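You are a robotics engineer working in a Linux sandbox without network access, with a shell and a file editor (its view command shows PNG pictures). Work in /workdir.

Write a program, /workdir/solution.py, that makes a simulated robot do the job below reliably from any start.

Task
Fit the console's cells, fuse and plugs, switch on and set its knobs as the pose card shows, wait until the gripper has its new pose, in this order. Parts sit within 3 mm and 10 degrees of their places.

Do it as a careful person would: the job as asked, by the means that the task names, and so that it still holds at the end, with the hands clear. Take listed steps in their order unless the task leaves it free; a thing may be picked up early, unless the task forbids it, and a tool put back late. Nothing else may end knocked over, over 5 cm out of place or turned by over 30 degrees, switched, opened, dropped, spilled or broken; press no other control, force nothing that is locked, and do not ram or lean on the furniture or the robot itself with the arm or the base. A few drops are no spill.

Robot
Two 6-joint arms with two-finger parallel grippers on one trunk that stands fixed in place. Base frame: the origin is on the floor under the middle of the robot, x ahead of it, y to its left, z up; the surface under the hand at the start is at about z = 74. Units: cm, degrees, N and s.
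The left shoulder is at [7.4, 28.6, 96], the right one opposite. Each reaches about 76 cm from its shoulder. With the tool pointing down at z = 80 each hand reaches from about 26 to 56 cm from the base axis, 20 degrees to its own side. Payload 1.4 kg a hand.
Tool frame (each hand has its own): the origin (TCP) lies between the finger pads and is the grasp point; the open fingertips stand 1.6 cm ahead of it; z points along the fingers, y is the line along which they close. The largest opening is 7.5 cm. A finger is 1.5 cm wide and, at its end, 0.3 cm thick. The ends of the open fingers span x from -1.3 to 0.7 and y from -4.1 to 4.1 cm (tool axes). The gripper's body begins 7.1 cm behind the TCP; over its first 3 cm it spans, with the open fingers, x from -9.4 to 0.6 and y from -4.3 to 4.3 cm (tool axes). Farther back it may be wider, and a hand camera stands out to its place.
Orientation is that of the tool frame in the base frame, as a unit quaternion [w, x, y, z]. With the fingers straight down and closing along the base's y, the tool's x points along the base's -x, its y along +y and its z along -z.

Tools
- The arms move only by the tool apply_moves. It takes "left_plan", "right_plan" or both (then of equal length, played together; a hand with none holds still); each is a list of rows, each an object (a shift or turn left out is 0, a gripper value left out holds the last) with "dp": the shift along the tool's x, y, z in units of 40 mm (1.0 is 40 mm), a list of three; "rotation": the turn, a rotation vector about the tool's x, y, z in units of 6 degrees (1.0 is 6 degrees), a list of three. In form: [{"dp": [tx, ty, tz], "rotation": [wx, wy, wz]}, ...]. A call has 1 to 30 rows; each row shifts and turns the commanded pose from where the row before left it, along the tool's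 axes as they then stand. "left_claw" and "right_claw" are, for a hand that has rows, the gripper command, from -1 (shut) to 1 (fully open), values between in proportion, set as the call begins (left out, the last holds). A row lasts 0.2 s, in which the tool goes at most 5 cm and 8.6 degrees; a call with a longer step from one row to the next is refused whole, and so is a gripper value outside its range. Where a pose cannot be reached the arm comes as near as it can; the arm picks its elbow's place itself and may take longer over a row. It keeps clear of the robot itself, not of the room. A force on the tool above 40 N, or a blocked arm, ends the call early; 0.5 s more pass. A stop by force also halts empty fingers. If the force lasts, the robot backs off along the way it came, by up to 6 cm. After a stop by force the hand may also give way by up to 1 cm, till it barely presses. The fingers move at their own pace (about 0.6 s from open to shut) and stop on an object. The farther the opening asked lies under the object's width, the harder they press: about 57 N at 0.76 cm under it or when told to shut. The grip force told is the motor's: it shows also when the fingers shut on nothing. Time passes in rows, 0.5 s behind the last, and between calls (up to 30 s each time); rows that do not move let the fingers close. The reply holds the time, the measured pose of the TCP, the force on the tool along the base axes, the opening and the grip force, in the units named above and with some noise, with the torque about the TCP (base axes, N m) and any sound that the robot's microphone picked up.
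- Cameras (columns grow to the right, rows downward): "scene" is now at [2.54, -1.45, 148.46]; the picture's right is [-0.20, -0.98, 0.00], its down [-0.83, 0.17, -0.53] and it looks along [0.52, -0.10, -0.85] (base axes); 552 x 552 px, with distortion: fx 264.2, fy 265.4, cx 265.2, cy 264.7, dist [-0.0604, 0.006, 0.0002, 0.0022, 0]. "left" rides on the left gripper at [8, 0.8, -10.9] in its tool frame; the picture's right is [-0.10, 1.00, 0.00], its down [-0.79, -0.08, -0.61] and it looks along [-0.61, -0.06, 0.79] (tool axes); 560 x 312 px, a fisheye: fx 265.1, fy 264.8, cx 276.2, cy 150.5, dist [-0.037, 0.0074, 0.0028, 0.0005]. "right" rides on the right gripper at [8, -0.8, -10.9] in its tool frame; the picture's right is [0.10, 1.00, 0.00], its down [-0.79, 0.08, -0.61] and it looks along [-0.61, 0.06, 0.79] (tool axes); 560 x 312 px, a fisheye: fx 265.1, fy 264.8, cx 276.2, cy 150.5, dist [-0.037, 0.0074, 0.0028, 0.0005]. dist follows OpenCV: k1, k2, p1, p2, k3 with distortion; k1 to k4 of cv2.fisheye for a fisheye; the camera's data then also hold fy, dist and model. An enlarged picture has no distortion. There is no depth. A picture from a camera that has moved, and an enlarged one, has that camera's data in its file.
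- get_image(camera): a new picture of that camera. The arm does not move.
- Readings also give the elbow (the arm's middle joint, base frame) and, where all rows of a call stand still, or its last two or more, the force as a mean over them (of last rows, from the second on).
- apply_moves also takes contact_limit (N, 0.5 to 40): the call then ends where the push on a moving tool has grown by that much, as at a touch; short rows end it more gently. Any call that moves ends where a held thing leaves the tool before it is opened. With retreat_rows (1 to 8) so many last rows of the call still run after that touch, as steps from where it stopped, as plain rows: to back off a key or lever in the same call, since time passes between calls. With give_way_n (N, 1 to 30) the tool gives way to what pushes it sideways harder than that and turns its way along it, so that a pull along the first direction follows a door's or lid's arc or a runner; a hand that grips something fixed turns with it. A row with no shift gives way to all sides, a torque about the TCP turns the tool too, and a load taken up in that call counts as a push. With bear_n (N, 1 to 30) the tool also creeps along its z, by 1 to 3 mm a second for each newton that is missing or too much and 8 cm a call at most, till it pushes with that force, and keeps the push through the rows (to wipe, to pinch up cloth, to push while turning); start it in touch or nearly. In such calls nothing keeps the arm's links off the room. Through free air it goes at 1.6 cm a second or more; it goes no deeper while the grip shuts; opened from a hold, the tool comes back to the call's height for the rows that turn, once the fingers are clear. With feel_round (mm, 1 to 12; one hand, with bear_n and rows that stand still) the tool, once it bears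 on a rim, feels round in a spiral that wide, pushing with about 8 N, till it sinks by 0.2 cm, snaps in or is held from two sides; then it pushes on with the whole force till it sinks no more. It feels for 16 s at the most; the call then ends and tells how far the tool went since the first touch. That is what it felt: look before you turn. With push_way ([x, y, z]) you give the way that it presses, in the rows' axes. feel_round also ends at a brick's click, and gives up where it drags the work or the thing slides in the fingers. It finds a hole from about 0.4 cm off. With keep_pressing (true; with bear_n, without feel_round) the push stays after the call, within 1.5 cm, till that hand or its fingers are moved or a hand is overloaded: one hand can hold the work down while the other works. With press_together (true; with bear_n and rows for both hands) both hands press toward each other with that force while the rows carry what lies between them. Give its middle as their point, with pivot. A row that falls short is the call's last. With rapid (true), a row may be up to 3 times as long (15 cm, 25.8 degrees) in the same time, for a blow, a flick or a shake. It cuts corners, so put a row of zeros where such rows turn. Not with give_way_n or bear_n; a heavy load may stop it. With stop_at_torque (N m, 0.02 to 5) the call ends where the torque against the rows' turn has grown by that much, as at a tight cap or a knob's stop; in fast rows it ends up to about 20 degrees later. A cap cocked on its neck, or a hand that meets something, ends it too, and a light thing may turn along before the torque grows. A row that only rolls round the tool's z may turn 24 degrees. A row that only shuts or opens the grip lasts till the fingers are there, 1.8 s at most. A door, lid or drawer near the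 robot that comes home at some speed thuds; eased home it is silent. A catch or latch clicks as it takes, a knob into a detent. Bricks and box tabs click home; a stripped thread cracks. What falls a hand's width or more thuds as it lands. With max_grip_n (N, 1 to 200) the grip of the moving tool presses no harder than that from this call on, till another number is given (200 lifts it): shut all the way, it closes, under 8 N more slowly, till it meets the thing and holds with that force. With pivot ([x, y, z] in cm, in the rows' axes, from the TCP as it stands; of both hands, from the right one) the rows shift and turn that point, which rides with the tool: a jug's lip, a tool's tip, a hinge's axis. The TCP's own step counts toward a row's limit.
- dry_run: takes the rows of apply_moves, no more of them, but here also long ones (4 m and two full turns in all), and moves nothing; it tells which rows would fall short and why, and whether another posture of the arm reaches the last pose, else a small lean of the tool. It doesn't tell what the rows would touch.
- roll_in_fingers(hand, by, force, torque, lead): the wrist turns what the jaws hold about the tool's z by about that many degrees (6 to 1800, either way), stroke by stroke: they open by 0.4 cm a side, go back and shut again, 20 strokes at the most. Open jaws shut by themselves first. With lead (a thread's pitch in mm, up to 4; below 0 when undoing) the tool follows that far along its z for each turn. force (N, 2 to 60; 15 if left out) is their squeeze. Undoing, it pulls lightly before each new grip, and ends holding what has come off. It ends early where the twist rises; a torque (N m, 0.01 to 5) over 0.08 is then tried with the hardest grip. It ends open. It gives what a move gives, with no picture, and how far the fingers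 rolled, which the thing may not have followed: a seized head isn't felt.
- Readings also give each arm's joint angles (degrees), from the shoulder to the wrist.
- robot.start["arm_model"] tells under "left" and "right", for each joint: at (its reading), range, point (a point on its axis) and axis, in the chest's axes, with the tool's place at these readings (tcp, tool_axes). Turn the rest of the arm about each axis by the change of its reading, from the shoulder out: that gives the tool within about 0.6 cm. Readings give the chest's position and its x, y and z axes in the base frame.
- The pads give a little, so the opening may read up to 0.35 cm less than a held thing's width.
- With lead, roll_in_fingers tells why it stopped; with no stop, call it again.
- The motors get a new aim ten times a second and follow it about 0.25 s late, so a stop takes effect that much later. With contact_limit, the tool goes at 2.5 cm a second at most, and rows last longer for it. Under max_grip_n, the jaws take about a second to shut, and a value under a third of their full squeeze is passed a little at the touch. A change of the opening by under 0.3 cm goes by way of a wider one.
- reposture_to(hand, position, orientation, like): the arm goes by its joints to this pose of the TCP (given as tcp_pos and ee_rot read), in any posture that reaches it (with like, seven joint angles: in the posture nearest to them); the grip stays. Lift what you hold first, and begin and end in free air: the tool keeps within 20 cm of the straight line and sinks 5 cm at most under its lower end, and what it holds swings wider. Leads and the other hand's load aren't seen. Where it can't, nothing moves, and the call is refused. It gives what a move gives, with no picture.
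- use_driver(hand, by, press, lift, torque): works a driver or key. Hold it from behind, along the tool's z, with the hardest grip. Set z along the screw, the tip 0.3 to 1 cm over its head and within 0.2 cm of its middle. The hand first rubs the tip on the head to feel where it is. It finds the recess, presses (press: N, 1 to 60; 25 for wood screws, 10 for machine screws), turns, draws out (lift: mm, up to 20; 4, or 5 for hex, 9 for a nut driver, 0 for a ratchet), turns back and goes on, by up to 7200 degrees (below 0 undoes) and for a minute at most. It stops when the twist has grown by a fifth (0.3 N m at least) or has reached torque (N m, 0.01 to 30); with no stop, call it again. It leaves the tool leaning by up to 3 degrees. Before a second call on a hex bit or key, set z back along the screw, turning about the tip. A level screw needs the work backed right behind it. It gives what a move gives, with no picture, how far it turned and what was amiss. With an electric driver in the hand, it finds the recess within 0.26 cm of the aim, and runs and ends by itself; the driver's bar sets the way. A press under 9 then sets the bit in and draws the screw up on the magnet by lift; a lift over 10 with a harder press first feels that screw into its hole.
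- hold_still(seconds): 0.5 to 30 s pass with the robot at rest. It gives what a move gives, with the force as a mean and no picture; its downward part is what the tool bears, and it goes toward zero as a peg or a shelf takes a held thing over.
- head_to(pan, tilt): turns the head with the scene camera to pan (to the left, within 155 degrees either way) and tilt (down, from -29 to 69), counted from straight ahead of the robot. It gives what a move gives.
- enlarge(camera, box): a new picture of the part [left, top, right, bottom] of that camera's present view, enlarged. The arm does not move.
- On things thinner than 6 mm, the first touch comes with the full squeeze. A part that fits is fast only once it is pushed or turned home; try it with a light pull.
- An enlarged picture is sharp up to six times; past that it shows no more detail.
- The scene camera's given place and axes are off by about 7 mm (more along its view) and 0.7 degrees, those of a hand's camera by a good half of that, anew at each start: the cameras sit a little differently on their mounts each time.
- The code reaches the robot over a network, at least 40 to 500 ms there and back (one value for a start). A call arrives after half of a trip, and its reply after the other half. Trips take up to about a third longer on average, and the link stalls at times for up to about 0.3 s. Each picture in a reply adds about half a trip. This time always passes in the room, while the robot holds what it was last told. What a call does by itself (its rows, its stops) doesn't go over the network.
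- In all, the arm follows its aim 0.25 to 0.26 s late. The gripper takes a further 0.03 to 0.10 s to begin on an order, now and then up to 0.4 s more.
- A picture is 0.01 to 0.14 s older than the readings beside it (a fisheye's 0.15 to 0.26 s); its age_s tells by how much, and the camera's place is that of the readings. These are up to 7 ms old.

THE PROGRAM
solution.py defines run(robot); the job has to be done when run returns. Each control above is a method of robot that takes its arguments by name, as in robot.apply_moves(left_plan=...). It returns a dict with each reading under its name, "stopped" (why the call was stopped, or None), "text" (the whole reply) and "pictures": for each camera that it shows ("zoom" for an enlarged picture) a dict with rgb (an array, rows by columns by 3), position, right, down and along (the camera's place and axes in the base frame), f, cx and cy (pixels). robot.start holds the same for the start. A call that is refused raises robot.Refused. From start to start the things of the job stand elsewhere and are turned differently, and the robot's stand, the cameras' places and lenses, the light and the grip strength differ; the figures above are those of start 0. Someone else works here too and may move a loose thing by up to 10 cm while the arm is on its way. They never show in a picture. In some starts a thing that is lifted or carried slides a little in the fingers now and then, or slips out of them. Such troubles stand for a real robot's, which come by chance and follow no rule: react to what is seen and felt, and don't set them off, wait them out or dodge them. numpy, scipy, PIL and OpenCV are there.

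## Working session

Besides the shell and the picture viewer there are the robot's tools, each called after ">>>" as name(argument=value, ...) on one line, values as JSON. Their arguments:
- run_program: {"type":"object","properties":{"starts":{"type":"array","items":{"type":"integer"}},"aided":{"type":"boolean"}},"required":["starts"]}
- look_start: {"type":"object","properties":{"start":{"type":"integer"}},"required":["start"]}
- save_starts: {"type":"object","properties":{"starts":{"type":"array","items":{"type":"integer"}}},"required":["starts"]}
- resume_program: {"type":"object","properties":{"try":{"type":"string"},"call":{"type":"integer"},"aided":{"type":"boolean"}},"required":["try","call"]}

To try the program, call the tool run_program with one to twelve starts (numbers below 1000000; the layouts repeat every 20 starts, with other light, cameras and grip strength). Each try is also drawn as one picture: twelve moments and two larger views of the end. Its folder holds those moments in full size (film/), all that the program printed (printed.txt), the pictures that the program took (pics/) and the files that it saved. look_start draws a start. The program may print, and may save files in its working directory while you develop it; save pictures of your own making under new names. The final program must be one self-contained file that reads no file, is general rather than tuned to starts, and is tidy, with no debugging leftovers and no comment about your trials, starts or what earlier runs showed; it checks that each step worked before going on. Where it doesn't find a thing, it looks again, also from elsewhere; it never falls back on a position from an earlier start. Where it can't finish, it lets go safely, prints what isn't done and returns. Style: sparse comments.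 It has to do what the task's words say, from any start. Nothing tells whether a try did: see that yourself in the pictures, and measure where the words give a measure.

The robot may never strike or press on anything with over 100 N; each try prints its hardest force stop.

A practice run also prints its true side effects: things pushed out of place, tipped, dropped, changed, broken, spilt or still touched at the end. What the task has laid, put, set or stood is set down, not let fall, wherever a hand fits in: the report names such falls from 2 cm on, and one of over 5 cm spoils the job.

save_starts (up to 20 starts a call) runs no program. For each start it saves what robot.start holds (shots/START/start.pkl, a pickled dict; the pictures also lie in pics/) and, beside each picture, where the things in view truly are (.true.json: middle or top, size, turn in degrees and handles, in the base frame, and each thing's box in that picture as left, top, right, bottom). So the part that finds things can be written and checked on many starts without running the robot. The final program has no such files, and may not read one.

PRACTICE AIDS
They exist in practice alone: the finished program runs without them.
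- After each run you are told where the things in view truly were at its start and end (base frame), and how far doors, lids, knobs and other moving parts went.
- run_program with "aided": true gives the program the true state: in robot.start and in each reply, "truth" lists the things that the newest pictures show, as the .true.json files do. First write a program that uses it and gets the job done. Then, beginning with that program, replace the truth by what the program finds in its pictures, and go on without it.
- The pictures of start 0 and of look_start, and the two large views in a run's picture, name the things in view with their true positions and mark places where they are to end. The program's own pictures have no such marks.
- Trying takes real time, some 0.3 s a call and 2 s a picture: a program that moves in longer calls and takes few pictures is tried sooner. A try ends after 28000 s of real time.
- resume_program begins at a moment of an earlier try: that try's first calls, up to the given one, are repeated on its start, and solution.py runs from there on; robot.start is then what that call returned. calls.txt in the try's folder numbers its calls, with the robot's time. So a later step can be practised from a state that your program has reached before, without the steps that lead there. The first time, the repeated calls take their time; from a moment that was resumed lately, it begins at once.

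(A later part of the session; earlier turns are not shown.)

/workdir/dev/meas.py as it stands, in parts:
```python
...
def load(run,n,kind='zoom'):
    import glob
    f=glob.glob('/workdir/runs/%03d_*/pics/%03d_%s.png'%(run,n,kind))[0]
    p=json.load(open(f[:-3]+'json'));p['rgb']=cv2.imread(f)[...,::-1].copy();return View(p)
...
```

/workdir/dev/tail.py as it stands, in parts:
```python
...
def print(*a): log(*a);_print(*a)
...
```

```bash
cd /workdir && cat src/c_parts.py
```

```text
# ---------------------------------------------------------------- loose parts

def tint(colour):
    """A measure of how much pixels are of one colour, also under a sheen."""
    hue, strict, full = dict(green=(108, .7, .2), blue=(218, .7, .2)).get(colour, (HUE[colour] + 3, 1.5, .33))
    phase = np.radians(hue - np.array([0, 120, 240]))

    def member(rgb):
        logs = np.log(rgb + .03) / 1.5 ** .5
        return ramp(logs @ np.cos(phase) - strict * np.abs(logs @ np.sin(phase)), .03, full)
    return member


def rounded(centre, size, r):
    return np.concatenate([block(centre, np.array(size) - 2 * r * np.array(cut))
                           for cut in ((0, 1, 1), (1, 0, 1), (1, 1, 0), (.42, .42, .42))])


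def crosses(eye, points, corners):
    """Which lines from eye to points pass through the upright box round corners."""
    ends = (np.array([corners.min(0) - .1, corners.max(0) + .1])[:, None] - eye) / (points - eye + 1e-9)
    return np.maximum(ends.min(0).max(1), 0) < np.minimum(ends.max(0).min(1), 1)


class Part:
    """A loose part at the pose T. Over its seat it meets the rim at the height entry, and is in line below sunk."""

    def __init__(self, name, colour, T):
        self.name, self.T, self.member = name, T, tint(colour)

    def recheck(self, view, T, cov, tolerance, others=()):
        """The pose T in the camera's frame, or one near it that fits clearly better; and the share of edges that fit."""
        def matches(T):
            points, normals, seen, tried = self.edges(view, T, tolerance + 1, others)
            return (np.abs(((seen - view.project(T, points)) * normals).sum(1)) < tolerance).sum(), max(tried, 1)

        other = self.fit(view, T, cov, .8, others).T
        (old, tried), (new, retried) = matches(T), matches(other)
        log('    recheck', self.name, old, tried, new, retried, gap(np.eye(4), inv(T) @ other) * (1, 1, 1, 57, 57, 57))  # DBG
        return (other, new / retried) if new > 1.2 * old + 5 and new > .55 * retried else (T, old / tried)

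    def fit(self, view, T, cov, reach=.5, others=()):
        """Its outline in a view, near the pose T in the camera's frame."""
        first = max(4, int(reach * view.f / T[2, 3]))
        return Fit(view, lambda *args: self.edges(*args, others), T, np.eye(4), cov, (first, first // 2, 3, 2))

    def edges(self, view, T, reach, others=()):
        found = []
        for points, normals, member, keep in self.lines(view, T):
            for other in others:
                if other is not self and norm(other.T[:3, 3] - self.T[:3, 3]) < 10:
                    between = inv(other.T) @ self.T
                    keep = keep & ~crosses((between @ inv(T))[:3, 3], apply(between, points), other.shape)
            found.append(locate(view, T, reach, points, normals, member, keep))
        return joined(found)

    def lines(self, view, T):
        return [(*contour(view, T, self.shape), self.member, True)]


class Cell(Part):
    """Origin in its middle, x toward its orange end."""
    shape = rod(-2.49, 2.36, .695)
    solids = [shape]
    thickness, rest, band, entry, sunk = 1.4, -2.3, .85, 1.15, .8

    def __init__(self, T):
        super().__init__('cell', 'orange', T)

    def grips(self, lean):
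        return [grip_pose((0, 0, -.35), azimuth, lean) for azimuth in (180, 0) if lean < 25]

    def lines(self, view, T):
        """The outline of the wrapper and the rims of its orange band; the end faces are mirrors."""
        points, normals = contour(view, T, self.shape)
        x, eye = points[:, 0], inv(T)[:3, 3]
        lines = [(points, normals, self.member, (x > self.band + .1) & (x < 2.3)), (points, normals, darkness, x < self.band - .1)]
        a = np.arctan2(eye[2], eye[1]) + np.linspace(-.9, .9, 20)
        for end, way in ((self.band, -1), (2.36, 1)):
            rim = np.c_[end + 0 * a, .695 * np.cos(a), .695 * np.sin(a)]
            at = view.project(T, rim)
            across = np.gradient(at, axis=0)[:, ::-1] * (1, -1)
            across *= np.sign(((view.project(T, rim + (way * .1, 0, 0)) - at) * across).sum(1))[:, None]
            lines.append((rim, across / (norm(across, axis=1, keepdims=True) + 1e-9), self.member, True))
        return lines


class Plug(Part):
    """Origin at the tip of its nose, z up its body, y toward its lead."""
    shape = rounded((0, 0, 1.785), (1.585, 1.19, 2.01), .09)
    solids = [shape, block((0, 0, .4), (1.2, .7, .8)), block((0, 1.1, 2), (.6, 1, .6))]
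    thickness, rest, entry, sunk = 1.2, -3.3, .8, .68

    def __init__(self, colour, T):
        super().__init__(colour + ' plug', colour, T)

    def grips(self, lean):
        """The fingertips end just above the boot of the lead."""
        return [grip_pose((0, 0, 1.99), azimuth, lean) @ shift(x=-.1, z=-.44) for azimuth in (180, 0)]


class Fuse(Part):
    """Origin at the tips of its blades, x along it."""
    shape = rounded((0, 0, 1.225), (1.9, .46, 1.34), .05)
    solids = [shape, block((0, 0, .3), (1.4, .1, .6))]
    thickness, rest, entry, sunk = 1.9, -3.35, .6, .65

    def __init__(self, T):
        super().__init__('fuse', 'amber', T)

    def grips(self, lean):
        return [grip_pose((0, 0, 1.2), azimuth, lean) @ shift(x=-.1) for azimuth in (90, 270)]


class TableMap:
    """The table round the console from above, at one height."""
    STEP, HALF = .2, (36, 24)

    def __init__(self, view, z):
        rgb, seen = view.from_above(view.T @ shift(z=z), self.HALF, self.STEP)
        self.z, self.layers = z, {c: m * seen for c, m in classes(rgb).items()}

    def place(self, pixel, angle=0):
        return shift(*(np.array(pixel) * self.STEP - self.HALF), self.z) @ turn('z', angle)

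    def blobs(self, colour, least, most):
        """The middles of patches of a colour whose area lies between least and most (cm2)."""
        mask = cv2.morphologyEx((self.layers[colour] > .5).astype('u1'), cv2.MORPH_OPEN, np.ones((3, 3), 'u1'))
        _, _, stats, middles = cv2.connectedComponentsWithStats(mask)
        return [self.place(m) for m, area in zip(middles[1:], stats[1:, 4] * self.STEP ** 2) if least < area < most]

    def cells(self):
        """Poses at which an orange end and a dark body lie in a row, best first."""
        size, best, angles = 41, 0, 0
        for angle in range(0, 360, 10):
            def patch(x0, x1, width):
                image = np.zeros((size, size), 'f4')
                fill(image, apply(turn('z', angle), block(((x0 + x1) / 2, 0, 0), (x1 - x0, width, 0)))[:, :2] / self.STEP + size // 2, 1)
                return image

            def share(layer, kernel):
                return cv2.filter2D(layer.astype('f4'), -1, kernel / kernel.sum())

            orange, dark = self.layers['orange'], self.layers['dark']
            around = share(np.maximum(orange, dark), patch(-3.3, 3.3, 2.8) - patch(-2.8, 2.8, 1.8))
            score = np.minimum(share(orange, patch(1, 2.3, 1)), share(dark, patch(-2.3, .6, 1)) + .2) - around / 2
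            angles, best = np.where(score > best, angle, angles), np.maximum(score, best)
        found = []
        while best.max() > .7:
            pixel = cv2.minMaxLoc(best)[3]
            found.append(self.place(pixel, angles[pixel[::-1]]))
            cv2.circle(best, pixel, 10, 0, -1)
        return found


def on_console(T, margin=1):
    return (np.abs(T[:2, 3]) < np.add(PLATE, margin)).all()


LYING = np.diag([.4, .4, .05, .002, .01, .2]) ** 2


def find_parts(view):
    """The loose parts that a view of the table shows beside the console, each with how well its outline fits."""
    guesses = [Cell(T) for T in TableMap(view, Cell.rest).cells()]
    table = TableMap(view, Plug.rest + 1.8)
    guesses += [Plug(c, T @ shift(z=-1.8)) for c in COLOURS for T in table.blobs(c, 1.5, 6)]
    guesses += [Fuse(T @ shift(z=-1.2)) for T in TableMap(view, Fuse.rest + 1.2).blobs('amber', .8, 3.5)]
    found = []
    for part in guesses:
        if on_console(part.T) or any(isinstance(p, Cell) and norm(gap(p.T, part.T)[:2]) < 2.6 for p, _ in found):
            continue
        tries = [shift(y=y) for y in (0, -.3, .3)] if isinstance(part, Cell) else [turn('z', a) for a in (0, -45, 45, 90)]
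        fit = max((part.fit(view, view.T @ part.T @ T, LYING) for T in tries), key=lambda f: f.share)
        part.T = inv(view.T) @ fit.T
        if not isinstance(part, Cell) and part.T[0, 0] < 0:
            part.T = part.T @ turn('z', 180)
        if fit.share > .55:
            found.append((part, fit.share))
    return found


# ---------------------------------------------------------------- dials

def pointer(view, colour, place):
    """The dial value that a disc's pointer shows, or None. place() takes points of the unit disc to pixels."""
    def sample(points):
        pixels = place(np.dstack([points.real, points.imag]))
        return view.sample(pixels), view.shows(pixels)

    def contrast(rgb):
        return (ground - rgb).sum(2) if colour == 'yellow' else rgb.min(2) - ground.min()

    rgb, seen = sample(np.outer(np.exp(1j * np.radians(np.arange(360))), np.linspace(.35, .8, 10)))
    if seen.mean() < .6 or np.median(tint(colour)(rgb[seen])) < .5:
        return None
    ground = np.median(rgb[seen], 0)
    odd = gaussian_filter1d(np.median(contrast(rgb) * seen, 1), 4, mode='wrap')
    angle = odd.argmax()
    if odd[angle] < max(.06, 2 * odd[np.abs(wrap(np.arange(360) - angle)) > 35].max()):
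        return None
    along, across = np.linspace(.2, .72, 14), np.linspace(-.25, .25, 41)
    rgb, seen = sample((along[:, None] + 1j * across) * np.exp(1j * np.radians(angle)))
    bar = contrast(rgb)
    bar = np.maximum(bar - .5 * bar.max(1, keepdims=True), 1e-9)
    angle += np.degrees(np.arctan(np.polyfit(along, bar @ across / bar.sum(1), 1)[0]))
    return (wrap(90 - angle) + DIAL_ZERO - 90) / DIAL_STEP if seen.all() else None


def dial(view, colour):
    top = view.T @ shift(*KNOBS[colour], KNOB_TOP)
    return pointer(view, colour, lambda p: view.project(top, KNOB_RADIUS * np.dstack([p, 0 * p[..., 0]])))


def disc_rows(view, least):
    """Rows of four like discs in the knobs' colours, the largest first. Each disc is its middle and its spread."""
    layers, discs = classes(view.rgb), {}
    for colour in COLOURS:
        discs[colour] = []
        for border in cv2.findContours((layers[colour] > .5).astype('u1'), cv2.RETR_EXTERNAL, cv2.CHAIN_APPROX_NONE)[0]:
            m = cv2.moments(cv2.convexHull(border))
            if m['m00'] > least and cv2.contourArea(border) > .6 * m['m00']:
                discs[colour].append((np.array([m['m10'], m['m01']]) / m['m00'],
                                      np.array([[m['mu20'], m['mu11']], [m['mu11'], m['mu02']]]) / m['m00']))
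    rows = []
    for row in product(*discs.values()):
        steps = np.diff([middle for middle, _ in row], axis=0)
        sizes = [np.linalg.det(s) ** .25 * 4 for _, s in row]
        pitch = norm(steps.mean(0))
        if np.abs(steps - steps.mean(0)).max() < .2 * pitch and .3 * pitch < min(sizes) and max(sizes) < 1.5 * min(sizes):
            rows.append((pitch, row))
    return [row for _, row in sorted(rows, key=lambda r: -r[0])]


def read_discs(view, row):
    """The values of a row of printed dials; each is made round again, with the row as its level."""
    level, values = row[-1][0] - row[0][0], {}
    for colour, (middle, scatter) in zip(COLOURS, row):
        shape = 2 * np.linalg.cholesky(scatter)
        x, y = np.linalg.solve(shape, level)
        axes = shape @ np.array([[x, y], [y, -x]]) / np.hypot(x, y)
        values[colour] = pointer(view, colour, lambda p: p @ axes.T + middle)
    return values
```

```bash
cd /workdir && cat src/d_hand.py
```

```text
# ---------------------------------------------------------------- arms

class Chain:
    """The kinematics of one arm, in the base frame."""

    def __init__(self, model, chest):
        self.joints = np.flatnonzero(norm(model['axis'], axis=1) > .5)
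        axes = np.array(model['axis'])[self.joints]
        self.axes = axes / norm(axes, axis=1, keepdims=True)
        self.points = np.array(model['point'])[self.joints] + chest
        self.zero = np.radians(model['at'])[self.joints]
        self.low, self.high = np.radians(model['range'])[self.joints].T + np.radians([[3], [-3]])
        self.tool = frame(Rotation.from_matrix(np.transpose(model['tool_axes'])).as_matrix(), model['tcp'] + chest)

    def forward(self, q):
        """The tool's pose and Jacobian."""
        T, axes, points = np.eye(4), [], []
        for axis, point, R in zip(self.axes, self.points, rot(self.axes * (q - self.zero)[:, None])):
            axes.append(T[:3, :3] @ axis)
            points.append(apply(T, point))
            T = T @ frame(R, point - R @ point)
        T = T @ self.tool
        return T, np.c_[np.cross(axes, T[:3, 3] - points), axes].T

    def solve(self, T, q, stiff=20, bent=20):
        """The joint angles nearest to pose T, and by how much they miss it (a radian counts as stiff cm)."""
        weight, low = np.repeat([1, stiff], 3), self.low.copy()
        low[2] = np.radians(bent)
        results = []
        for start in [q] + [np.radians([20, 50, 60, 60, 90, wrist]) for wrist in (-90, 90)]:
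            fit = least_squares(lambda q: gap(T, self.forward(q)[0]) * weight, np.clip(start, low, self.high),
                                lambda q: self.forward(q)[1] * weight[:, None], (low, self.high), ftol=1e-3, xtol=1e-5, max_nfev=40)
            results.append((fit.x, norm(fit.fun)))
            if norm(fit.fun) < 1e-2:
                break
        return min(results, key=lambda r: round(r[1], 1))


def grip_pose(tip, azimuth, lean=0):
    """The tool's pose with its fingertips at tip, its camera looking toward azimuth, and leaning that way."""
    return shift(*tip) @ turn('z', azimuth) @ turn('y', 180 - lean) @ shift(z=-TIP)


class Hand:
    """One arm. A Kalman filter learns from its camera how far the true pose lies from the reading."""

    VIEW = [156, 0, 396, 240]
    FRICTION = np.radians([.24, .76, .52, .36, .28, .36])
    PLAY = np.radians([.12, 0, 0, 0, .04, .08])
    LEAST = np.radians([.04, 1.2, .1, .1, .35, .5])
    STIFFNESS = np.array([8000, 8000, 8000, 1000, 1000, 1000])

    def __init__(self, robot, side, landmarks):
        self.robot, self.side, self.landmarks = robot, side, landmarks
        self.chain = Chain(robot.start['arm_model'][side], np.array(robot.start['chest position']))
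        self.console = np.eye(4)
        self.q, self.play = self.chain.zero, np.zeros(6)
        self.state, self.cov = np.zeros(33), np.eye(33)
        self.read(robot.start)
        self.command = self.reading
        camera = robot.start['pictures'][side]
        self.mount = inv(View(camera).told) @ self.reading
        self.part, self.held, self.heard, self.cast = None, np.eye(4), '', np.ones(3, 'f4')
        self.state[12:18] = self.PLAY / np.radians(.12)

    def read(self, reply):
        w, *xyz = reply[self.side + '_ee_rot']
        self.reading = frame(Rotation.from_quat([*xyz, w]).as_matrix(), reply[self.side + '_tcp_pos'])
        self.width = reply[self.side + '_grip_width']
        self.force, self.reply = self.console[:3, :3].T @ reply.get(self.side + '_mean force', reply[self.side + '_force']), reply
        q = np.radians(reply[self.side + '_joint angles'])[self.chain.joints]
        self.play = np.clip(self.play + (q - self.q) / np.radians(.2), -1, 1)
        kept = self.memory(q)
        self.state, self.cov = kept * self.state, np.outer(kept, kept) * self.cov + np.diag(1 - kept ** 2)
        self.q = q

    def memory(self, q):
        """The last six states are local: they fade as the arm moves."""
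        return np.r_[np.ones(27), np.full(6, np.exp(-norm(q - self.q) / .5))]

    def causes(self, q, play):
        """The tool's error per unit of each state: joint offsets, sag, gear play, stand, tool, local rest."""
        T, J = self.chain.forward(q)
        back = T[:3, :3].T
        per_degree = np.r_[back @ J[:3], back @ J[3:]] * np.radians(1)
        return np.c_[per_degree * 2, per_degree * J[2] / 40, per_degree * play * .12, np.r_[back, 0 * back] * .7,
                     spread(.3, .5) ** .5, spread(.15, .3) ** .5]

    @property
    def pose(self):
        return inv(self.console) @ self.reading @ inv(twist(self.causes(self.q, self.play) @ self.state))

    def joints_for(self, pose, stiff=20):
        q = self.q
        for _ in range(2):
            error = self.causes(q, np.zeros(6)) @ (self.memory(q) * self.state)
            q, miss = self.chain.solve(self.console @ pose @ twist(error), q, stiff)
        return q, miss

    def fingers(self, shape=FINGER):
        return [(shape + (0, self.width / 2, 0)) * (1, s, 1) for s in (1, -1)]

    def picture(self, box=VIEW):
        view = View(self.robot.enlarge(camera=self.side, box=box)['pictures']['zoom'], self.cast)
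        view.hidden = view.cover(self.mount, self.fingers() + [PALM], 4)
        return view

    def look(self):
        """A picture, used to correct the pose where it shows enough of the console."""
        view = self.picture()
        gripper = view.hidden
        if self.part:
            view.hidden = gripper | view.cover(self.mount @ self.held, self.part.solids, 8)
        causes = self.causes(self.q, self.play)
        error, cov = causes @ self.state, causes @ self.cov @ causes.T + spread(.02, .03)
        fit = track_console(view, self.mount, inv(self.reading) @ self.console, cov, error, self.landmarks)
        view.hidden, view.fit = gripper, fit
        if fit:
            gain = self.cov @ causes.T @ inv(cov)
            self.state = self.state + gain @ (fit.x - error)
            self.cov = self.cov - gain @ cov @ gain.T + gain @ fit.cov @ gain.T
        view.T = fit.T if fit else self.mount @ inv(self.pose)
        view.balance()
        self.cast = view.cast
        keep(self, view)  # DBG
        return view

    def inspect(self, view):
        """Follows the held part if it has slid in the fingers."""
        if self.width < self.part.thickness - .45:
            name, self.part = self.part.name, None
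            raise Trouble('the %s has slipped out of the fingers' % name)
        view.hidden = view.cover(self.mount, [finger + (0, side * .2, 0) for finger, side in zip(self.fingers(), (1, -1))], 0)
        axes = np.kron(np.eye(2), self.held[:3, :3])
        cov = axes.T @ np.diag([.3, .1, .3, .04, .03, .02]) ** 2 @ axes
        self.held = inv(self.mount) @ self.part.recheck(view, self.mount @ self.held, cov, 5)[0]

    def send(self, poses, opening=None, **options):
        """Plays commanded poses (base frame, as read); tells why it was stopped, or None."""
        if opening is not None:
            options[self.side + '_claw'] = float(np.clip(opening / 3.75 - 1, -1, 1))
        for first in range(0, len(poses), 30):
            rows, last = [], self.command
            for pose in poses[first:first + 30]:
                step, last = inv(last) @ pose, pose
                rows.append({'dp': (step[:3, 3] / 4).tolist(), 'rotation': (np.degrees(rotvec(step)) / 6).tolist()})
            self.read(self.robot.apply_moves(**{self.side + '_plan': rows}, **options))
            self.heard += ''.join(line for line in self.reply['text'].splitlines() if line.startswith('heard'))
            self.command = self.reading if self.reply['stopped'] else last
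            if self.reply['stopped']:
                return self.reply['stopped']

    def joints(self, T):
        return self.chain.solve(T, self.q, bent=5)[0]

    def drive(self, goals, pace=2.5, rest=0, **options):
        """Commands joint angles in turn, at pace cm a row."""
        q, path = self.joints(self.command), []
        for goal in goals:
            distance = norm(self.chain.forward(goal)[0][:3, 3] - self.chain.forward(q)[0][:3, 3])
            count = 1 + int(max(distance / pace, np.degrees(np.abs(goal - q).max()) / 4, np.degrees(norm(goal - q)) / 5))
            path += [self.chain.forward(q + (goal - q) * k / count)[0] for k in range(1, count + 1)]
            q = goal
        return self.send(path + path[-1:] * rest, **options)

    def reckon(self, way):
        """In free air the joints trail the command by their friction; any more shows that the command lies elsewhere."""
        if norm(self.force) < 4.5 and not self.reply['stopped']:
            aim = self.joints(self.command)
            lag = aim - self.joints(self.reading)
            odd = lag - np.where(way, way * self.FRICTION, np.clip(lag, -1.5 * self.FRICTION, 1.5 * self.FRICTION))
            self.command = self.chain.forward(aim - odd + .6 * np.clip(odd, -self.FRICTION, self.FRICTION))[0]
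            log('    odd', np.degrees(odd)) if np.abs(odd).max() > .015 else 0  # DBG

    def go(self, *poses, **options):
        """Goes through poses by the joints, aiming past the last by what friction holds back."""
        goals = [self.joints_for(p, 3)[0] for p in poses]
        last = goals[-1] - ([self.q] + goals)[-2]
        goals[-1] = goals[-1] + np.clip(last, -self.FRICTION, self.FRICTION)
        stopped = self.drive(goals, **options)
        self.reckon(0 * last)
        return stopped

    def reaches(self, poses, margin=.5):
        shoulder = apply(inv(self.console), self.chain.points[0])
        for T in poses:
            out = (T[:3, 3] - shoulder) * (1, 1, 0)
            if norm(out) > 72 or self.joints_for(shift(*out * margin / norm(out)) @ T)[1] > .05:
                return False
        return True

    def travel(self, pose, **options):
        """Goes to a pose over everything that stands on the console, with a look before it comes down."""
        def lifted(T):
            return shift(z=max(0, (7 if self.part else 5.5) - apply(T, (0, 0, TIP))[2])) @ T

        stopped = self.go(lifted(self.pose), lifted(pose), **options)
        view = self.look()
        if stopped or norm(gap(pose, lifted(pose))) > .01 and self.go(pose):
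            raise Trouble('the %s arm was stopped on its way' % self.side)
        return view

    def rise(self, height):
        self.go(shift(z=height / 2) @ self.pose, shift(z=height) @ self.pose)

    def park(self):
        raised = frame(self.reading[:3, :3], (*self.reading[:2, 3], max(90, self.reading[2, 3])))
        aside = frame(np.diag([-1, 1, -1]), (27, 31, 98) if self.side == 'left' else (31, -42, 98))
        self.drive([self.chain.solve(T, self.q, 3)[0] for T in (raised, aside)])

    def grip(self, opening, **options):
        self.send([self.command] * 2, opening, **options)

    def miss(self, target):
        return gap(self.pose @ self.held, target)

    def jacobian(self, q):
        J = self.chain.forward(q)[1]
        J[:3] += np.cross(J[3:].T, self.reading[:3, :3] @ self.held[:3, 3]).T
        return np.kron(np.eye(2), self.console[:3, :3].T) @ J

    def nudge(self, step):
        """A small step of the frame held. Joints with little to do stay stuck; the others are led past their friction."""
        q = self.joints(self.reading)
        weight = 1 / np.r_[.05, .05, .08, np.radians([.8, .8, 1])]
        J, free = self.jacobian(q) * weight[:, None], np.ones(6, bool)
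        change = np.linalg.lstsq(J, step * weight, rcond=None)[0]
        for joint in (1, 4, 5, 0, 2, 3):
            if abs(change[joint]) < self.LEAST[joint]:
                free[joint] = False
                change = np.linalg.lstsq(J * free, step * weight, rcond=None)[0]
        change *= min(1, .1 / (np.abs(change).max() + 1e-9))
        way = np.sign(change) * free
        lead = change + way * self.FRICTION + np.abs(way) * (way - self.play) * self.PLAY
        lead = np.where(free, lead, (self.joints(self.command) - q) * .3)
        self.drive([q + lead], .4)
        log('    nudge', np.degrees(change * free), 'err', np.degrees(self.joints(self.reading) - q - change), 'F', self.force)  # DBG
        self.reckon(way)

    def press(self, force):
        """Pushes straight down at the frame held, by asking of each soft joint its share of the force."""
        q = self.joints(self.reading)
        bend = -force * self.jacobian(q)[2] / self.STIFFNESS
        self.drive([q + bend + .5 * np.clip(bend, -self.FRICTION, self.FRICTION)], 1, rest=2)

    def guide(self, target, within, watch=lambda view: None):
        """Lowers the frame held to target by sight, staying above it till it is in line. watch() may give a new target."""
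        for count in range(16):
            view = self.look()
            update = watch(view)
            target = target if update is None else update
            miss = self.miss(target)
            log('  guide', miss[:3], np.degrees(miss[3:]), view.fit and (view.fit.hits, round(view.fit.share, 2)))  # DBG
            slack = 1 + count / 12
            if norm(miss[:2]) < within * slack and abs(miss[2]) < within * slack and np.degrees(norm(miss[3:])) < 2 * slack:
                return view
            if norm(self.force) > 8 or self.joints_for(target @ inv(self.held))[1] > 1:
                break
            miss[2] += max(-.4 * miss[2] * (miss[2] < -.7), min(norm(miss[:2]) - .25, 1.5), 0)
            self.nudge(miss)
        raise Trouble('the %s hand does not come to its place' % self.side)

    def calibrate(self):
        """Finds where the camera sits from how it sees the open fingertips."""
        self.grip(7.5)
        view = self.picture()
        view.hidden[:] = 0

        def find(view, T, reach):
            outlines = [contour(view, T, tip) for tip in self.fingers(FINGERTIP)]
            return joined(locate(view, T, reach, points, normals, darkness, points[:, 2] > .1) for points, normals in outlines)

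        fit = Fit(view, find, self.mount, np.eye(4), spread(.3, .3), (30, 12, 6, 3, 2))
        log('calibrate', fit.x[:3], np.degrees(fit.x[3:]), fit.share)  # DBG
        if fit.share > .75:
            self.mount = fit.T
        return fit.share > .75
```

```bash
cd /workdir && cat src/e_job.py
```

```text
# ---------------------------------------------------------------- the job

class Job:
    GLANCES = (0, 55), (-25, 50), (25, 50), (0, 40)

    def __init__(self, robot):
        self.robot, self.loose = robot, []
        self.hands = Hand(robot, 'left', self.loose), Hand(robot, 'right', self.loose)
        self.hand = self.head = self.seen = self.card = None

    def use(self, hand):
        if self.hand not in (None, hand):
            self.hand.park()
        self.hand = hand
        return hand

    def glance(self, pan, tilt):
        self.robot.head_to(pan=pan, tilt=tilt)
        self.head = View(self.robot.get_image(camera='scene')['pictures']['scene'])

    def enlarge(self, pixels):
        size = int(np.clip(np.ptp(pixels, axis=0).max(), 90, self.head.size.min()))
        corner = np.clip((pixels.min(0) + pixels.max(0) - size) / 2, 0, self.head.size - size).astype(int)
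        return View(self.robot.enlarge(camera='scene', box=[*corner.tolist(), *(corner + size).tolist()])['pictures']['zoom'])

    def zoom(self, points, T=np.eye(4)):
        """An enlarged picture of the scene camera round points of the frame T (base frame, as that camera tells it)."""
        view = self.enlarge(self.head.project(inv(self.head.told) @ T, points))
        view.T = inv(view.told) @ T
        return view

    def find_console(self):
        for pan, tilt in self.GLANCES:
            self.glance(pan, tilt)
            for T in search_console(self.head, 78)[:3]:
                view = self.zoom(block((0, 0, 0), (32, 18, 0)), T)
                fit = track_console(view, view.T, np.eye(4), spread(2, 3))
                if fit and fit.hits > 120:
                    self.seen = view.told @ fit.T
                    for hand in self.hands:
                        hand.console = shift(*self.seen[:3, 3]) @ turn('z', heading(self.seen[:, 0]))
                    return
        raise Trouble('the console was not found')

    def read_card(self):
        """The card's dials are the largest row of four coloured discs in sight."""
        for pan, tilt in self.GLANCES:
            self.glance(pan, tilt)
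            for row in disc_rows(self.head, 60)[:1]:
                middles = np.array([middle for middle, _ in row])
                view = self.enlarge(middles.mean(0) + 1.6 * (middles - middles.mean(0)))
                keep(None, view)  # DBG
                for row in disc_rows(view, 900)[:1]:
                    values = read_discs(view, row)
                    log('card', values)  # DBG
                    if all(v is not None and abs(v - round(v)) < .3 for v in values.values()):
                        self.card = {colour: round(v) for colour, v in values.items()}
                        return
        raise Trouble('the pose card was not read')

    def survey(self, wide=False):
        self.use(None)
        view = self.zoom(block((2, 0, MAT_Z), (70, 44, 0) if wide else (50, 24, 0)), self.seen)
        view.balance()
        keep(None, view)  # DBG
        found = find_parts(view)
        for part, share in found: log(part.name, part.T[:3, 3], round(heading(part.T[:, 0]), 1), round(share, 2))  # DBG
        self.loose[:] = [part for part, _ in sorted(found, key=lambda f: -f[1])]

    def calibrate(self):
        for hand, x in zip(self.hands, (-8, 8)):
            self.use(hand).travel(grip_pose((x, -13, 8), 90), opening=7.5)
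            for place in ((x, -16, 2), (x / 2, -15, 4), (x, -12, 4), (x, -16, 6)):
                hand.go(grip_pose(place, 90))
                hand.look()
                if hand.calibrate():
                    break
            else:
                raise Trouble('the %s camera does not show its fingertips' % hand.side)

    # ------------------------------------------------------------ fitting parts

    def plan(self, part, start, end):
        """A hand and the most upright grip that bring a part from one pose to another."""
        for lean in range(0, 46, 3):
            for hand, grip in product(self.hands[::-1], part.grips(lean)):
                if hand.reaches([end @ grip, start @ grip, shift(z=3) @ end @ grip]):
                    return hand, grip

    def take(self, hand, part, grip):
        def watch(view):
            T, share = part.recheck(view, view.T @ part.T, np.diag([.4, .4, .15, .01, .01, .2]) ** 2, 2, self.loose)
            if share < .4:
                raise Trouble('the %s is not where it was' % part.name)
            part.T = inv(view.T) @ T
            return part.T

        TAG[0] = 'take'; log('== take', part.name, hand.side, 'lean', round(np.degrees(np.arccos(-grip[2, 2]))))  # DBG
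        self.use(hand).held = inv(grip)
        hand.travel(shift(z=2.5) @ part.T @ grip, opening=part.thickness + 1.3)
        hand.guide(part.T, .15, watch)
        hand.grip(0)
        if abs(hand.width + .1 - part.thickness) > .25:
            raise Trouble('the %s was not gripped' % part.name)
        TAG[0] = 'grasp'  # DBG
        hand.look()
        off = gap(np.eye(4), inv(hand.pose) @ part.T @ grip @ shift(z=TIP))
        hand.part, hand.held = part, twist(off * (1, 0, 1, 0, 1, 0)) @ shift(z=-TIP) @ inv(grip)
        log('held off', off * (1, 1, 1, 57, 57, 57) - (0, 0, TIP, 0, 0, 0), 'width', hand.width)  # DBG
        self.loose.remove(part)
        hand.rise(4)
        TAG[0] = 'lifted'  # DBG
        hand.inspect(hand.look())

    def lower(self, target, entry):
        """Brings the held part over target, then down on it with no more than a light touch."""
        hand = self.hand
        TAG[0] = 'over'  # DBG
        hand.travel(shift(z=entry + 2) @ target @ inv(hand.held))
        hand.guide(shift(z=entry + .4) @ target, .13, lambda view: hand.inspect(view))
        TAG[0] = 'down'  # DBG
        for height in (entry - .1, entry - .5, entry - .8):
            hand.nudge(hand.miss(shift(z=max(height, -.1)) @ target))
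            hand.look()
            log('  down', hand.miss(target) * (1, 1, 1, 57, 57, 57), hand.force)  # DBG
            if hand.force[2] > 2.5 or hand.miss(target)[2] > max(-.05, .25 - entry) - .05:
                break

    def release(self):
        hand = self.hand
        hand.press(0)
        hand.grip(hand.width + 1)
        hand.part = None
        hand.rise(3)

    def set_down(self, target, entry):
        part = self.hand.part
        self.lower(target, entry)
        self.hand.press(2)
        part.T = shift(*(self.hand.pose @ self.hand.held)[:2, 3], target[2, 3]) @ frame(target[:3, :3])
        self.release()
        self.loose.append(part)

    def insert(self, seat):
        """Presses the held part home, which it tells by a snap. Each new go aims a little otherwise."""
        hand, part = self.hand, self.hand.part
        ahead = -hand.held[0, :3] * (1, 1, 0)
        for aside in (0, 0, .15, -.15, .25, -.25):
            hand.heard = ''
            self.lower(shift(*aside * ahead / norm(ahead)) @ seat, part.entry)
            TAG[0] = 'press'  # DBG
            for force in (6, 12, 18):
                miss = hand.miss(seat)
                if 'snap' in hand.heard or norm(miss[:2]) > .45 or force > 6 and -miss[2] > part.sunk:
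                    break
                hand.press(force)
                hand.look()
                log('  press', force, hand.miss(seat) * (1, 1, 1, 57, 57, 57), hand.force)  # DBG
            if 'snap' in hand.heard:
                hand.press(12)
                self.release()
                return
            hand.press(0)
            hand.rise(2)
        raise Trouble('the %s does not go in' % part.name)

    def turn_round(self, cell, seat):
        """The wrist cannot turn a cell end for end, so it is laid down half way and taken anew."""
        for (x, y), angle in product(((10, -12.5), (4, -12.5), (16, -12), (-2, -12.5)), (90, -90)):
            rest = shift(x, y, MAT_Z + .7) @ turn('z', angle)
            if all(norm(gap(p.T, rest)[:2]) > 6 for p in self.loose if p is not cell) and self.plan(cell, rest, seat):
                way = self.plan(cell, cell.T, rest)
                if way:
                    self.take(way[0], cell, way[1])
                    return self.set_down(rest, .3)

    def fit(self, name, seat):
        for attempt in range(6):
            try:
                parts = sorted((p for p in self.loose if p.name == name), key=lambda p: (p.T[0, 0] < .5, p.T[1, 3]))
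                if not parts:
                    raise Trouble('no %s is in sight' % name)
                part = parts[0]
                way = self.plan(part, part.T, seat)
                if not way and isinstance(part, Cell):
                    self.turn_round(part, seat)
                    way = self.plan(part, part.T, seat)
                if not way:
                    raise Trouble('the %s cannot be reached' % name)
                self.take(way[0], part, way[1])
                self.insert(seat)
                TAG[0] = 'after'  # DBG
                view = self.hand.look()
                log('after', part.recheck(view, view.T @ seat, spread(.1, 2), 2)[1])  # DBG
                return
            except Trouble as trouble:
                print('Trying again:', trouble)
                self.back_off()
                self.survey(wide=attempt % 2)
        raise Trouble('the %s could not be fitted' % name)

    def back_off(self):
        """Puts back what the hand holds, and lifts the hand clear."""
        hand = self.hand
        if hand and hand.part:
            try:
                self.set_down(hand.part.T, .9)
            except Trouble:
                pass
        if hand:
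            self.release()

    # ------------------------------------------------------------ controls

    def switch_on(self):
        """Presses the ON end of the rocker with the shut fingers, till it clicks or is felt to lie low."""
        spot = shift(SWITCH[0], SWITCH[1] + .8, .9)
        hand, grip, _ = self.stroke(spot, 0)
        self.use(hand).held, hand.heard = inv(grip), ''
        TAG[0] = 'switch'; log('== switch')  # DBG
        hand.travel(shift(z=2.5) @ spot @ grip, opening=0)
        hand.guide(shift(z=.5) @ spot, .15)
        for height in (.1, -.2):
            hand.nudge(hand.miss(shift(z=height) @ spot))
            hand.look()
            log('  down', hand.miss(spot), hand.force)  # DBG
        for force in (3, 6, 9, 12):
            if 'click' in hand.heard or norm(hand.miss(spot)[:2]) > .5:
                break
            hand.press(force)
            hand.look()
            log('  press', hand.miss(spot), hand.force)  # DBG
        if 'click' not in hand.heard and not (hand.miss(spot)[2] > .2 and norm(hand.miss(spot)[:2]) < .5):
            raise Trouble('the switch has not gone over')
        hand.press(0)
        hand.rise(3)

    def stroke(self, place, angle):
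        """A hand, a grip and as large a share of a clockwise turn by angle as it can make from there."""
        for share, lean, hand in product((1, 2, 3), range(0, 36, 3), self.hands[::-1]):
            facing = heading(place[:3, 3] - apply(inv(hand.console), hand.chain.points[0]))
            grips = [grip_pose((0, 0, 0), facing + k * angle / share, lean) @ shift(x=-.1) for k in (.5, 0, -.5)]
            if (lean == 0 or abs(angle) / share < 75) and hand.reaches([place @ grip for grip in grips], 1.3):
                return hand, grips[0], angle / share
        raise Trouble('a control cannot be reached')

    def turn_knob(self, colour, angle):
        """One stroke toward that angle; gives the value that the dial then shows."""
        knob = shift(*KNOBS[colour], KNOB_TOP - 1)
        hand, grip, angle = self.stroke(knob, angle)
        TAG[0] = 'knob ' + colour; log('== knob', colour, hand.side, angle, 'lean', round(np.degrees(np.arccos(-grip[2, 2]))))  # DBG
        self.use(hand).held = inv(grip)
        hand.travel(shift(z=2.5) @ knob @ grip, opening=4)
        hand.guide(knob, .2)
        hand.grip(0, max_grip_n=25)
        if abs(hand.width - 2 * KNOB_RADIUS) > .3:
            raise Trouble('the %s knob was not gripped' % colour)
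        start = hand.pose
        hand.go(*[knob @ turn('z', -a) @ inv(knob) @ start for a in np.linspace(0, angle, 2 + int(abs(angle) / 8))[1:]])
        log('  turned', hand.width, hand.force, hand.miss(knob) * (1, 1, 1, 57, 57, 57))  # DBG
        hand.press(0)
        hand.grip(4, max_grip_n=200)
        hand.rise(3)
        return dial(hand.look(), colour)

    def set_knobs(self):
        """Turns each knob that is off its mark, till one look shows all four right."""
        for _ in range(5):
            self.use(None)
            view = self.zoom(block((-2, -2, 0), (28, 14, 0)), self.seen)
            view.balance()
            keep(None, view)  # DBG
            values = {colour: dial(view, colour) for colour in COLOURS}
            log('dials', values)  # DBG
            if all(value is not None and abs(value - self.card[c]) < .2 for c, value in values.items()):
                return
            for colour, value in values.items():
                if value is None:
                    value = self.turn_knob(colour, 0)
                for _ in range(5):
                    if value is not None and abs(value - self.card[colour]) > .13:
                        value = self.turn_knob(colour, (self.card[colour] - value) * DIAL_STEP)
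                        log('  reads', value)  # DBG
        raise Trouble('the knobs do not all show the values on the card')

    def wait(self):
        """Waits till nothing in sight has moved for some time."""
        self.use(None)
        before, calm = None, 0
        for _ in range(30):
            self.robot.hold_still(seconds=3)
            view = self.zoom(block((-10, 5, 0), (70, 40, 20)), self.seen)
            keep(None, view)  # DBG
            now = cv2.GaussianBlur(view.rgb.mean(2), (0, 0), 1.5)
            log('wait', before is not None and (np.abs(now - before) > .1).sum())  # DBG
            calm = calm + 1 if before is not None and (np.abs(now - before) > .1).sum() < 5 else 0
            if calm == 3:
                return
            before = now
        raise Trouble('the trainer arm does not come to rest')

    def prepare(self):
        for hand in self.hands:
            hand.park()
        self.read_card()
        self.find_console()
        self.survey()
        self.calibrate()

    def steps(self):
        return ([('looking round', self.prepare)]
                + [('cell %d' % (i + 1), partial(self.fit, 'cell', shift(*bay, .85))) for i, bay in enumerate(BAYS)]
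                + [('fuse', partial(self.fit, 'fuse', shift(*HOLDER, .1)))]
                + [(c + ' plug', partial(self.fit, c + ' plug', shift(*SOCKETS[c], .1))) for c in COLOURS]
                + [('switch', self.switch_on), ('knobs', self.set_knobs), ('waiting for the new pose', self.wait)])


def run(robot):
    job = Job(robot)
    steps = job.steps()
    try:
        while steps:
            steps[0][1]()
            steps.pop(0)
        print('Done.')
    except (Trouble, robot.Refused) as trouble:
        print('Stopped: %s. Not done: %s.' % (trouble, ', '.join(name for name, _ in steps)))
        job.back_off()
        job.use(None)
```

```bash
cd /workdir && ls runs | tail -20 && ls runs/018_start14 && cat runs/018_start14/printed.txt | tail -20 && cat dev/tail.py dev/full.py dev/dbg.py dev/stats.py dev/ed.py
```

```text
007_start1
008_start1
009_start2
010_start3
011_start4
012_start5
013_start6
014_start7
015_start8
016_start9
017_start10
017_start11
017_start12
017_start13
018_start14
018_start15
018_start16
018_start17
018_start18
018_start19
calls.txt
film
film.png
log.pkl
log.txt
pics
printed.txt
solution.py
Done.


# ======== debug tail
import pickle
np.set_printoptions(precision=2,suppress=True,linewidth=170)
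LOG=[]
class Spy:
    def __init__(s,robot): s._r=robot;s.start=robot.start;s.Refused=robot.Refused;s.n=0;s.t=0;s.pics=[]
    def __getattr__(s,name):
        f=getattr(s._r,name)
        def call(**kw):
            r=f(**kw);s.n+=1;s.t=r.get('time',s.t)
            if name=='enlarge': s.pics.append(r['pictures']['zoom'])
            else:
                odd=[l for l in r['text'].split('\n') if not l.startswith(('time','left','right','chest','head','stops so'))]
                if odd or r['stopped']: log('   >> call',s.n,name,r['stopped'] or '',odd)
            return r
        return call
def dump(name='log.pkl'): pickle.dump(LOG,open(name,'wb'));open('log.txt','w').write('\n'.join(LINES)+'\n')
LINES=[]
def log(*a): LINES.append(' '.join(map(str,a)))
_print=print
def print(*a): log(*a);_print(*a)
TAG=['']
def keep(hand,view):
    LOG.append(dict(tag=TAG[0],n=SPY[0].n,pic=SPY[0].pics.pop(),T=view.T,side=hand and hand.side,mount=hand and hand.mount,width=hand and hand.width,pose=hand and hand.pose,reading=hand and hand.reading,command=hand and hand.command,held=hand and hand.held,part=hand and hand.part and hand.part.name,loose=hand and [(p.name,p.T) for p in hand.landmarks]))
SPY=[None]
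def spied(main):
    def run(robot):
        SPY[0]=Spy(robot)
        try: main(SPY[0])
        finally: dump()
    return run
run=spied(run)
import sys,glob,json,pickle,time
sys.path.insert(0,'/workdir/dev')
exec(''.join(open(f).read() for f in sorted(glob.glob('/workdir/src/[a-y]_*.py'))))
np.set_printoptions(precision=2,suppress=True,linewidth=170)
TK=frame(np.c_[np.array([-1,-1,0])/2**.5,np.array([1,-1,0])/2**.5,[0,0,1]],[49.1,-6.0,78.3])
def loadpic(run,n,kind='zoom'):
    f=glob.glob('/workdir/runs/%03d_*/pics/%03d_%s.png'%(run,n,kind))[0]
    p=json.load(open(f[:-3]+'json'));p['rgb']=cv2.imread(f)[...,::-1].copy();return p
def show(v,k=1,gam=.7):
    im=(255*np.clip(v.rgb*.9,0,1)**gam).astype('u1')[...,::-1]
    return cv2.resize(im,None,fx=k,fy=k,interpolation=cv2.INTER_CUBIC)
def hull(im,v,T,S,k=1,col=(255,255,0)):
    for P in S:
        if apply(T,P)[:,2].min()>1: cv2.polylines(im,[cv2.convexHull(np.round(((v.project(T,P)+.5)*k-.5)*8).astype('i4'))],True,col,1,cv2.LINE_AA,3)
def dots(im,v,T,find,k=1,reach=2):
    P,n,x,_=find(v,T,reach);r=((x-v.project(T,P))*n).sum(1)
    for p,e in zip(x,r): cv2.circle(im,tuple(int(a) for a in np.round((p+.5)*k-.5)),1,(0,255,0) if abs(e)<.8 else (255,0,255),-1)
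def label(im,s): im=np.ascontiguousarray(im);cv2.putText(im,str(s),(3,14),0,.5,(255,0,255));return im
def sheet(ims,cols,path='/workdir/pics/m.png',scale=1):
    ims=[cv2.resize(np.ascontiguousarray(i),None,fx=scale,fy=scale,interpolation=cv2.INTER_AREA) for i in ims]
    h=max(i.shape[0] for i in ims);w=max(i.shape[1] for i in ims)
    M=np.zeros((h*((len(ims)+cols-1)//cols),w*min(cols,len(ims)),3),'u1')
    for k,i in enumerate(ims):M[k//cols*h:k//cols*h+i.shape[0],k%cols*w:k%cols*w+i.shape[1]]=i
    cv2.imwrite(path,M)
def log(*a): print(*a)
def keep(*a): pass
def loadlog(n): return pickle.load(open(glob.glob('/workdir/runs/%03d_*/log.pkl'%n)[0],'rb'))
def mk(l):
    v=View(l['pic']);v.T=l['T']
    if l['side']: v.hidden=v.cover(l['mount'],[(FINGER+(0,l['width']/2,0))*(1,s,1) for s in(1,-1)]+[PALM],4)
    if v.T is not None: v.balance()
    return v
def loadlog(n,s=None): return pickle.load(open(glob.glob('/workdir/runs/%03d_start%s/log.pkl'%(n,'*' if s is None else s))[0],'rb'))
def mkpart(name,T=np.eye(4)): return Cell(T) if name=='cell' else Fuse(T) if name=='fuse' else Plug(name.split()[0],T)
def overlay(l,i='',k=1,crop=None):
    v=mk(l);im=show(v,k)
    if v.T is not None:
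        hull(im,v,v.T,[s for _,s in SOLIDS]+[block((0,0,0),(29,14.4,0))],k,(255,255,0))
        for n,T in l['loose'] or []: hull(im,v,v.T@T,mkpart(n).solids,k,(0,255,0))
    if l['part']: hull(im,v,l['mount']@l['held'],mkpart(l['part']).solids,k,(255,0,255))
    if crop: im=im[crop[1]*k:crop[3]*k,crop[0]*k:crop[2]*k]
    return label(im,'%s %s %s'%(i,l['tag'],l['n']))
import sys,re,glob,numpy as np
for d in sorted(sum([glob.glob('/workdir/runs/%s*/'%a) for a in sys.argv[1:]],[])):
    L=open(d+'log.txt').read().split('\n');runs=[];n=0;none=0;sl=[]
    for l in L:
        if l.startswith('  guide'): n+=1;none+=l.endswith('None')
        elif not l.startswith('    ') and n: runs.append(n);n=0
    P=[l.split()[1] for l in L if l.startswith('  press') and l.split()[1].isdigit()]
    print(d.split('/')[-2],'guides',len(runs),'max',sorted(runs)[-4:],'nofit',none,'press18',P.count('18'),'press6',P.count('6'),'blocked',sum('blocked' in l for l in L),'retry',sum('Trying' in l for l in L),'after',min([float(l.split()[1]) for l in L if l.startswith('after')] or [9]))
def sub(p,*pairs):
    p='/workdir/'+p;s=open(p).read()
    for a,b in pairs:
        assert s.count(a)==1,(p,a,s.count(a))
        s=s.replace(a,b)
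    open(p,'w').write(s)
def between(p,a,b,new):
    p='/workdir/'+p;s=open(p).read();i=s.index(a);j=s.index(b,i) if b else len(s)
    open(p,'w').write(s[:i]+new+s[j:])
```

```bash
cd /workdir && ls; ls shots | head -30; ls shots/0 shots/0/pics; python3 -c "
import json,glob
f=sorted(glob.glob('shots/0/**/*scene*.true.json',recursive=True))[0]
d=json.load(open(f))
for t in (d if isinstance(d,list) else d.get('things',d)): print(json.dumps(t)[:330])
"
```

```text
__pycache__
dev
keep
pics
runs
shots
solution.py
src
start0
0
1
10
11
12
13
14
15
16
17
18
19
2
3
4
5
6
7
8
9
shots/0:
pics
start.pkl

shots/0/pics:
000_left.json
000_left.png
000_left.true.json
000_right.json
000_right.png
000_right.true.json
000_scene.json
000_scene.png
000_scene.true.json
{"name": "console cell", "centre": [39.3, -26.6, 76.0], "size": [5.0, 1.4, 1.4], "yaw": -135.0, "tilt": 7, "foot_top_z": [75.2, 76.8], "box": [309, 268, 325, 279]}
{"name": "console cell", "centre": [36.1, -23.4, 76.0], "size": [5.0, 1.4, 1.4], "yaw": 45.0, "tilt": 7, "foot_top_z": [75.2, 76.8], "box": [303, 278, 319, 290]}
{"name": "console cell", "centre": [32.9, -20.2, 76.0], "size": [5.0, 1.4, 1.4], "yaw": -135.0, "tilt": 8, "foot_top_z": [75.2, 76.8], "box": [295, 289, 311, 301]}
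{"name": "console cell", "centre": [29.8, -17.0, 76.0], "size": [5.0, 1.4, 1.4], "yaw": -135.0, "tilt": 7, "foot_top_z": [75.2, 76.8], "box": [287, 300, 304, 314]}
{"name": "console fuse", "centre": [60.1, 10.6, 75.9], "size": [1.9, 0.5, 1.9], "yaw": -135.0, "tilt": 0, "foot_top_z": [74.9, 76.8]}
{"name": "red servo plug", "centre": [53.1, -17.3, 76.4], "size": [1.6, 1.2, 2.8], "yaw": -135.0, "tilt": 0, "foot_top_z": [75.0, 77.8], "box": [276, 238, 282, 245]}
{"name": "yellow servo plug", "centre": [47.2, -23.3, 76.4], "size": [1.6, 1.2, 2.8], "yaw": -135.0, "tilt": 0, "foot_top_z": [75.0, 77.8], "box": [298, 249, 304, 257]}
{"name": "green servo plug", "centre": [56.1, -14.4, 76.4], "size": [1.6, 1.2, 2.8], "yaw": -135.0, "tilt": 0, "foot_top_z": [75.0, 77.8], "box": [265, 232, 271, 240]}
{"name": "blue servo plug", "centre": [50.1, -20.3, 76.4], "size": [1.6, 1.2, 2.8], "yaw": -135.0, "tilt": 0, "foot_top_z": [75.0, 77.8], "box": [286, 243, 293, 251]}
{"name": "trainer arm", "centre": [77.9, 5.5, 77.9], "size": [22.6, 10.4, 6.0], "yaw": 45.0, "tilt": 0, "foot_top_z": [74.9, 80.9]}
{"name": "console switch", "centre": [38.0, -12.1, 78.7], "moves": "turns", "axis": [0.71, 0.71, 0.0], "pivot": [38.0, -12.1, 78.6], "now": -12.0, "shut_open": [-12.0, 12.0], "box": [269, 276, 278, 286]}
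{"name": "claw dial", "centre": [41.9, -8.4, 79.4], "handles": [[41.9, -8.4, 79.6]], "moves": "turns", "axis": [0.0, 0.0, -1.0], "pivot": [41.9, -8.4, 78.4], "now": 54.0, "shut_open": [0.0, 270.0], "box": [255, 266, 263, 276]}
{"name": "roll dial", "centre": [46.2, -4.2, 79.4], "handles": [[46.2, -4.2, 79.6]], "moves": "turns", "axis": [0.0, 0.0, -1.0], "pivot": [46.2, -4.2, 78.4], "now": 135.0, "shut_open": [0.0, 270.0], "box": [238, 256, 247, 267]}
{"name": "lift dial", "centre": [50.4, 0.1, 79.4], "handles": [[50.4, 0.1, 79.6]], "moves": "turns", "axis": [0.0, 0.0, -1.0], "pivot": [50.4, 0.1, 78.4], "now": 0.0, "shut_open": [0.0, 270.0]}
{"name": "servo console", "centre": [49.1, -6.0, 77.3], "size": [29.6, 15.0, 4.8], "yaw": -135.0, "tilt": 0, "foot_top_z": [74.9, 79.7], "box": [215, 222, 299, 300]}
{"name": "blue wiping cloth", "centre": [34.4, -46.8, 75.4], "corners": [[35.5, -63.6, 74.1], [49.1, -50.3, 74.1], [32.1, -31.7, 74.1], [20.5, -42.4, 74.1]], "top_z": 78.8, "own_corners": [[35.5, -63.6, 74.1], [49.1, -50.3, 74.1], [32.1, -31.7, 74.1], [20.5, -42.4, 74.1]], "lies_open": 0.45, "box": [340, 241, 426, 322]}
```

View /workdir/runs/018_start14/film.png

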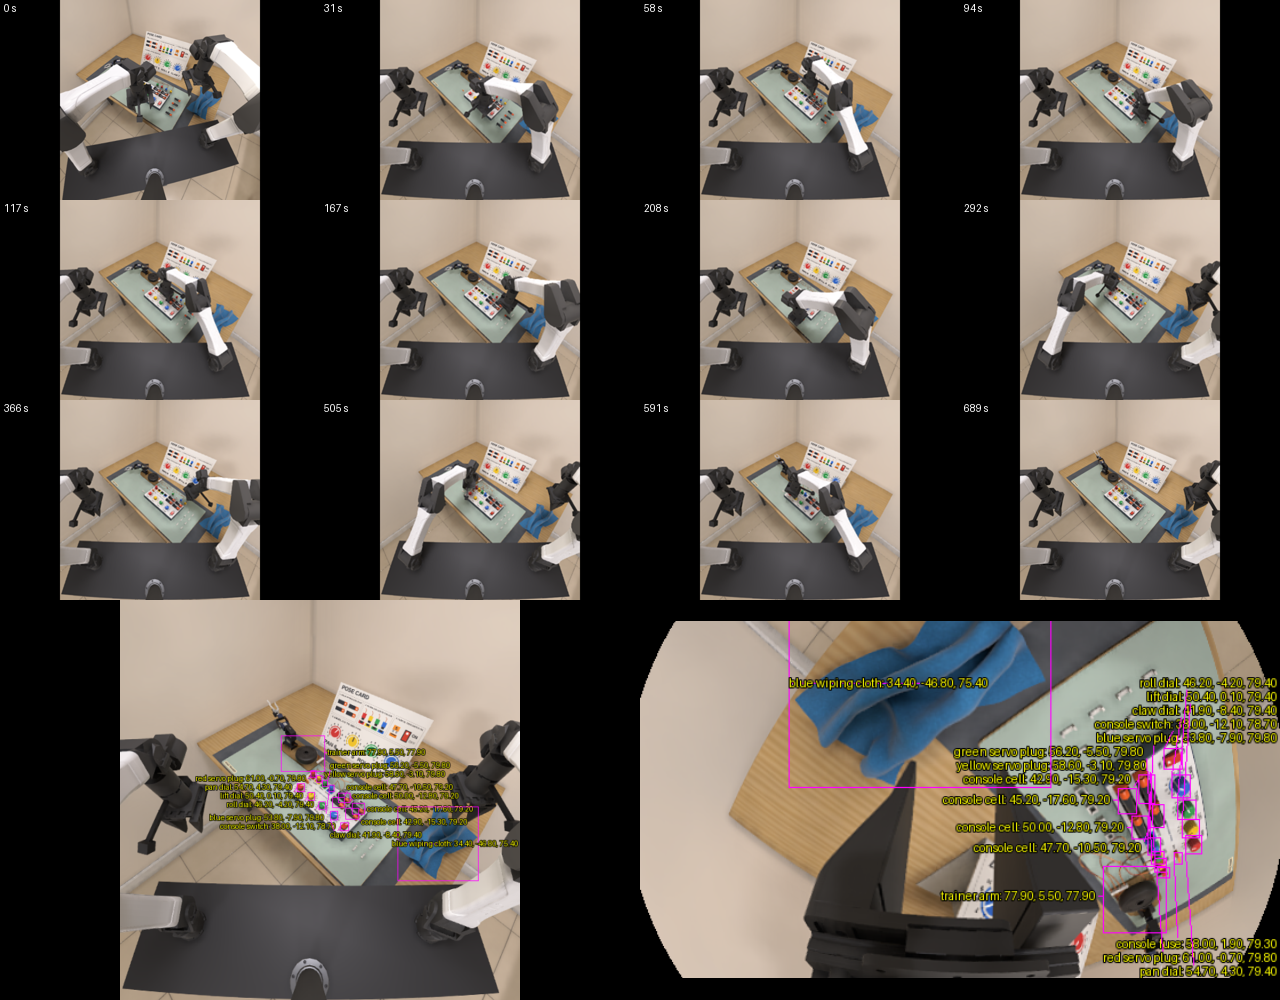

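```bash
cd /workdir && python3 dev/stats.py 018 017 && grep -n "== take\|== knob\|== switch" runs/018_start14/log.txt && sed -n 1,60p runs/018_start14/log.txt | cut -c1-170
```

```text
Traceback (most recent call last):
  File "/workdir/dev/stats.py", line 3, in <module>
    L=open(d+'log.txt').read().split('\n');runs=[];n=0;none=0;sl=[]
      ~~~~^^^^^^^^^^^^^
FileNotFoundError: [Errno 2] No such file or directory: '/workdir/runs/017_start10/log.txt'
```

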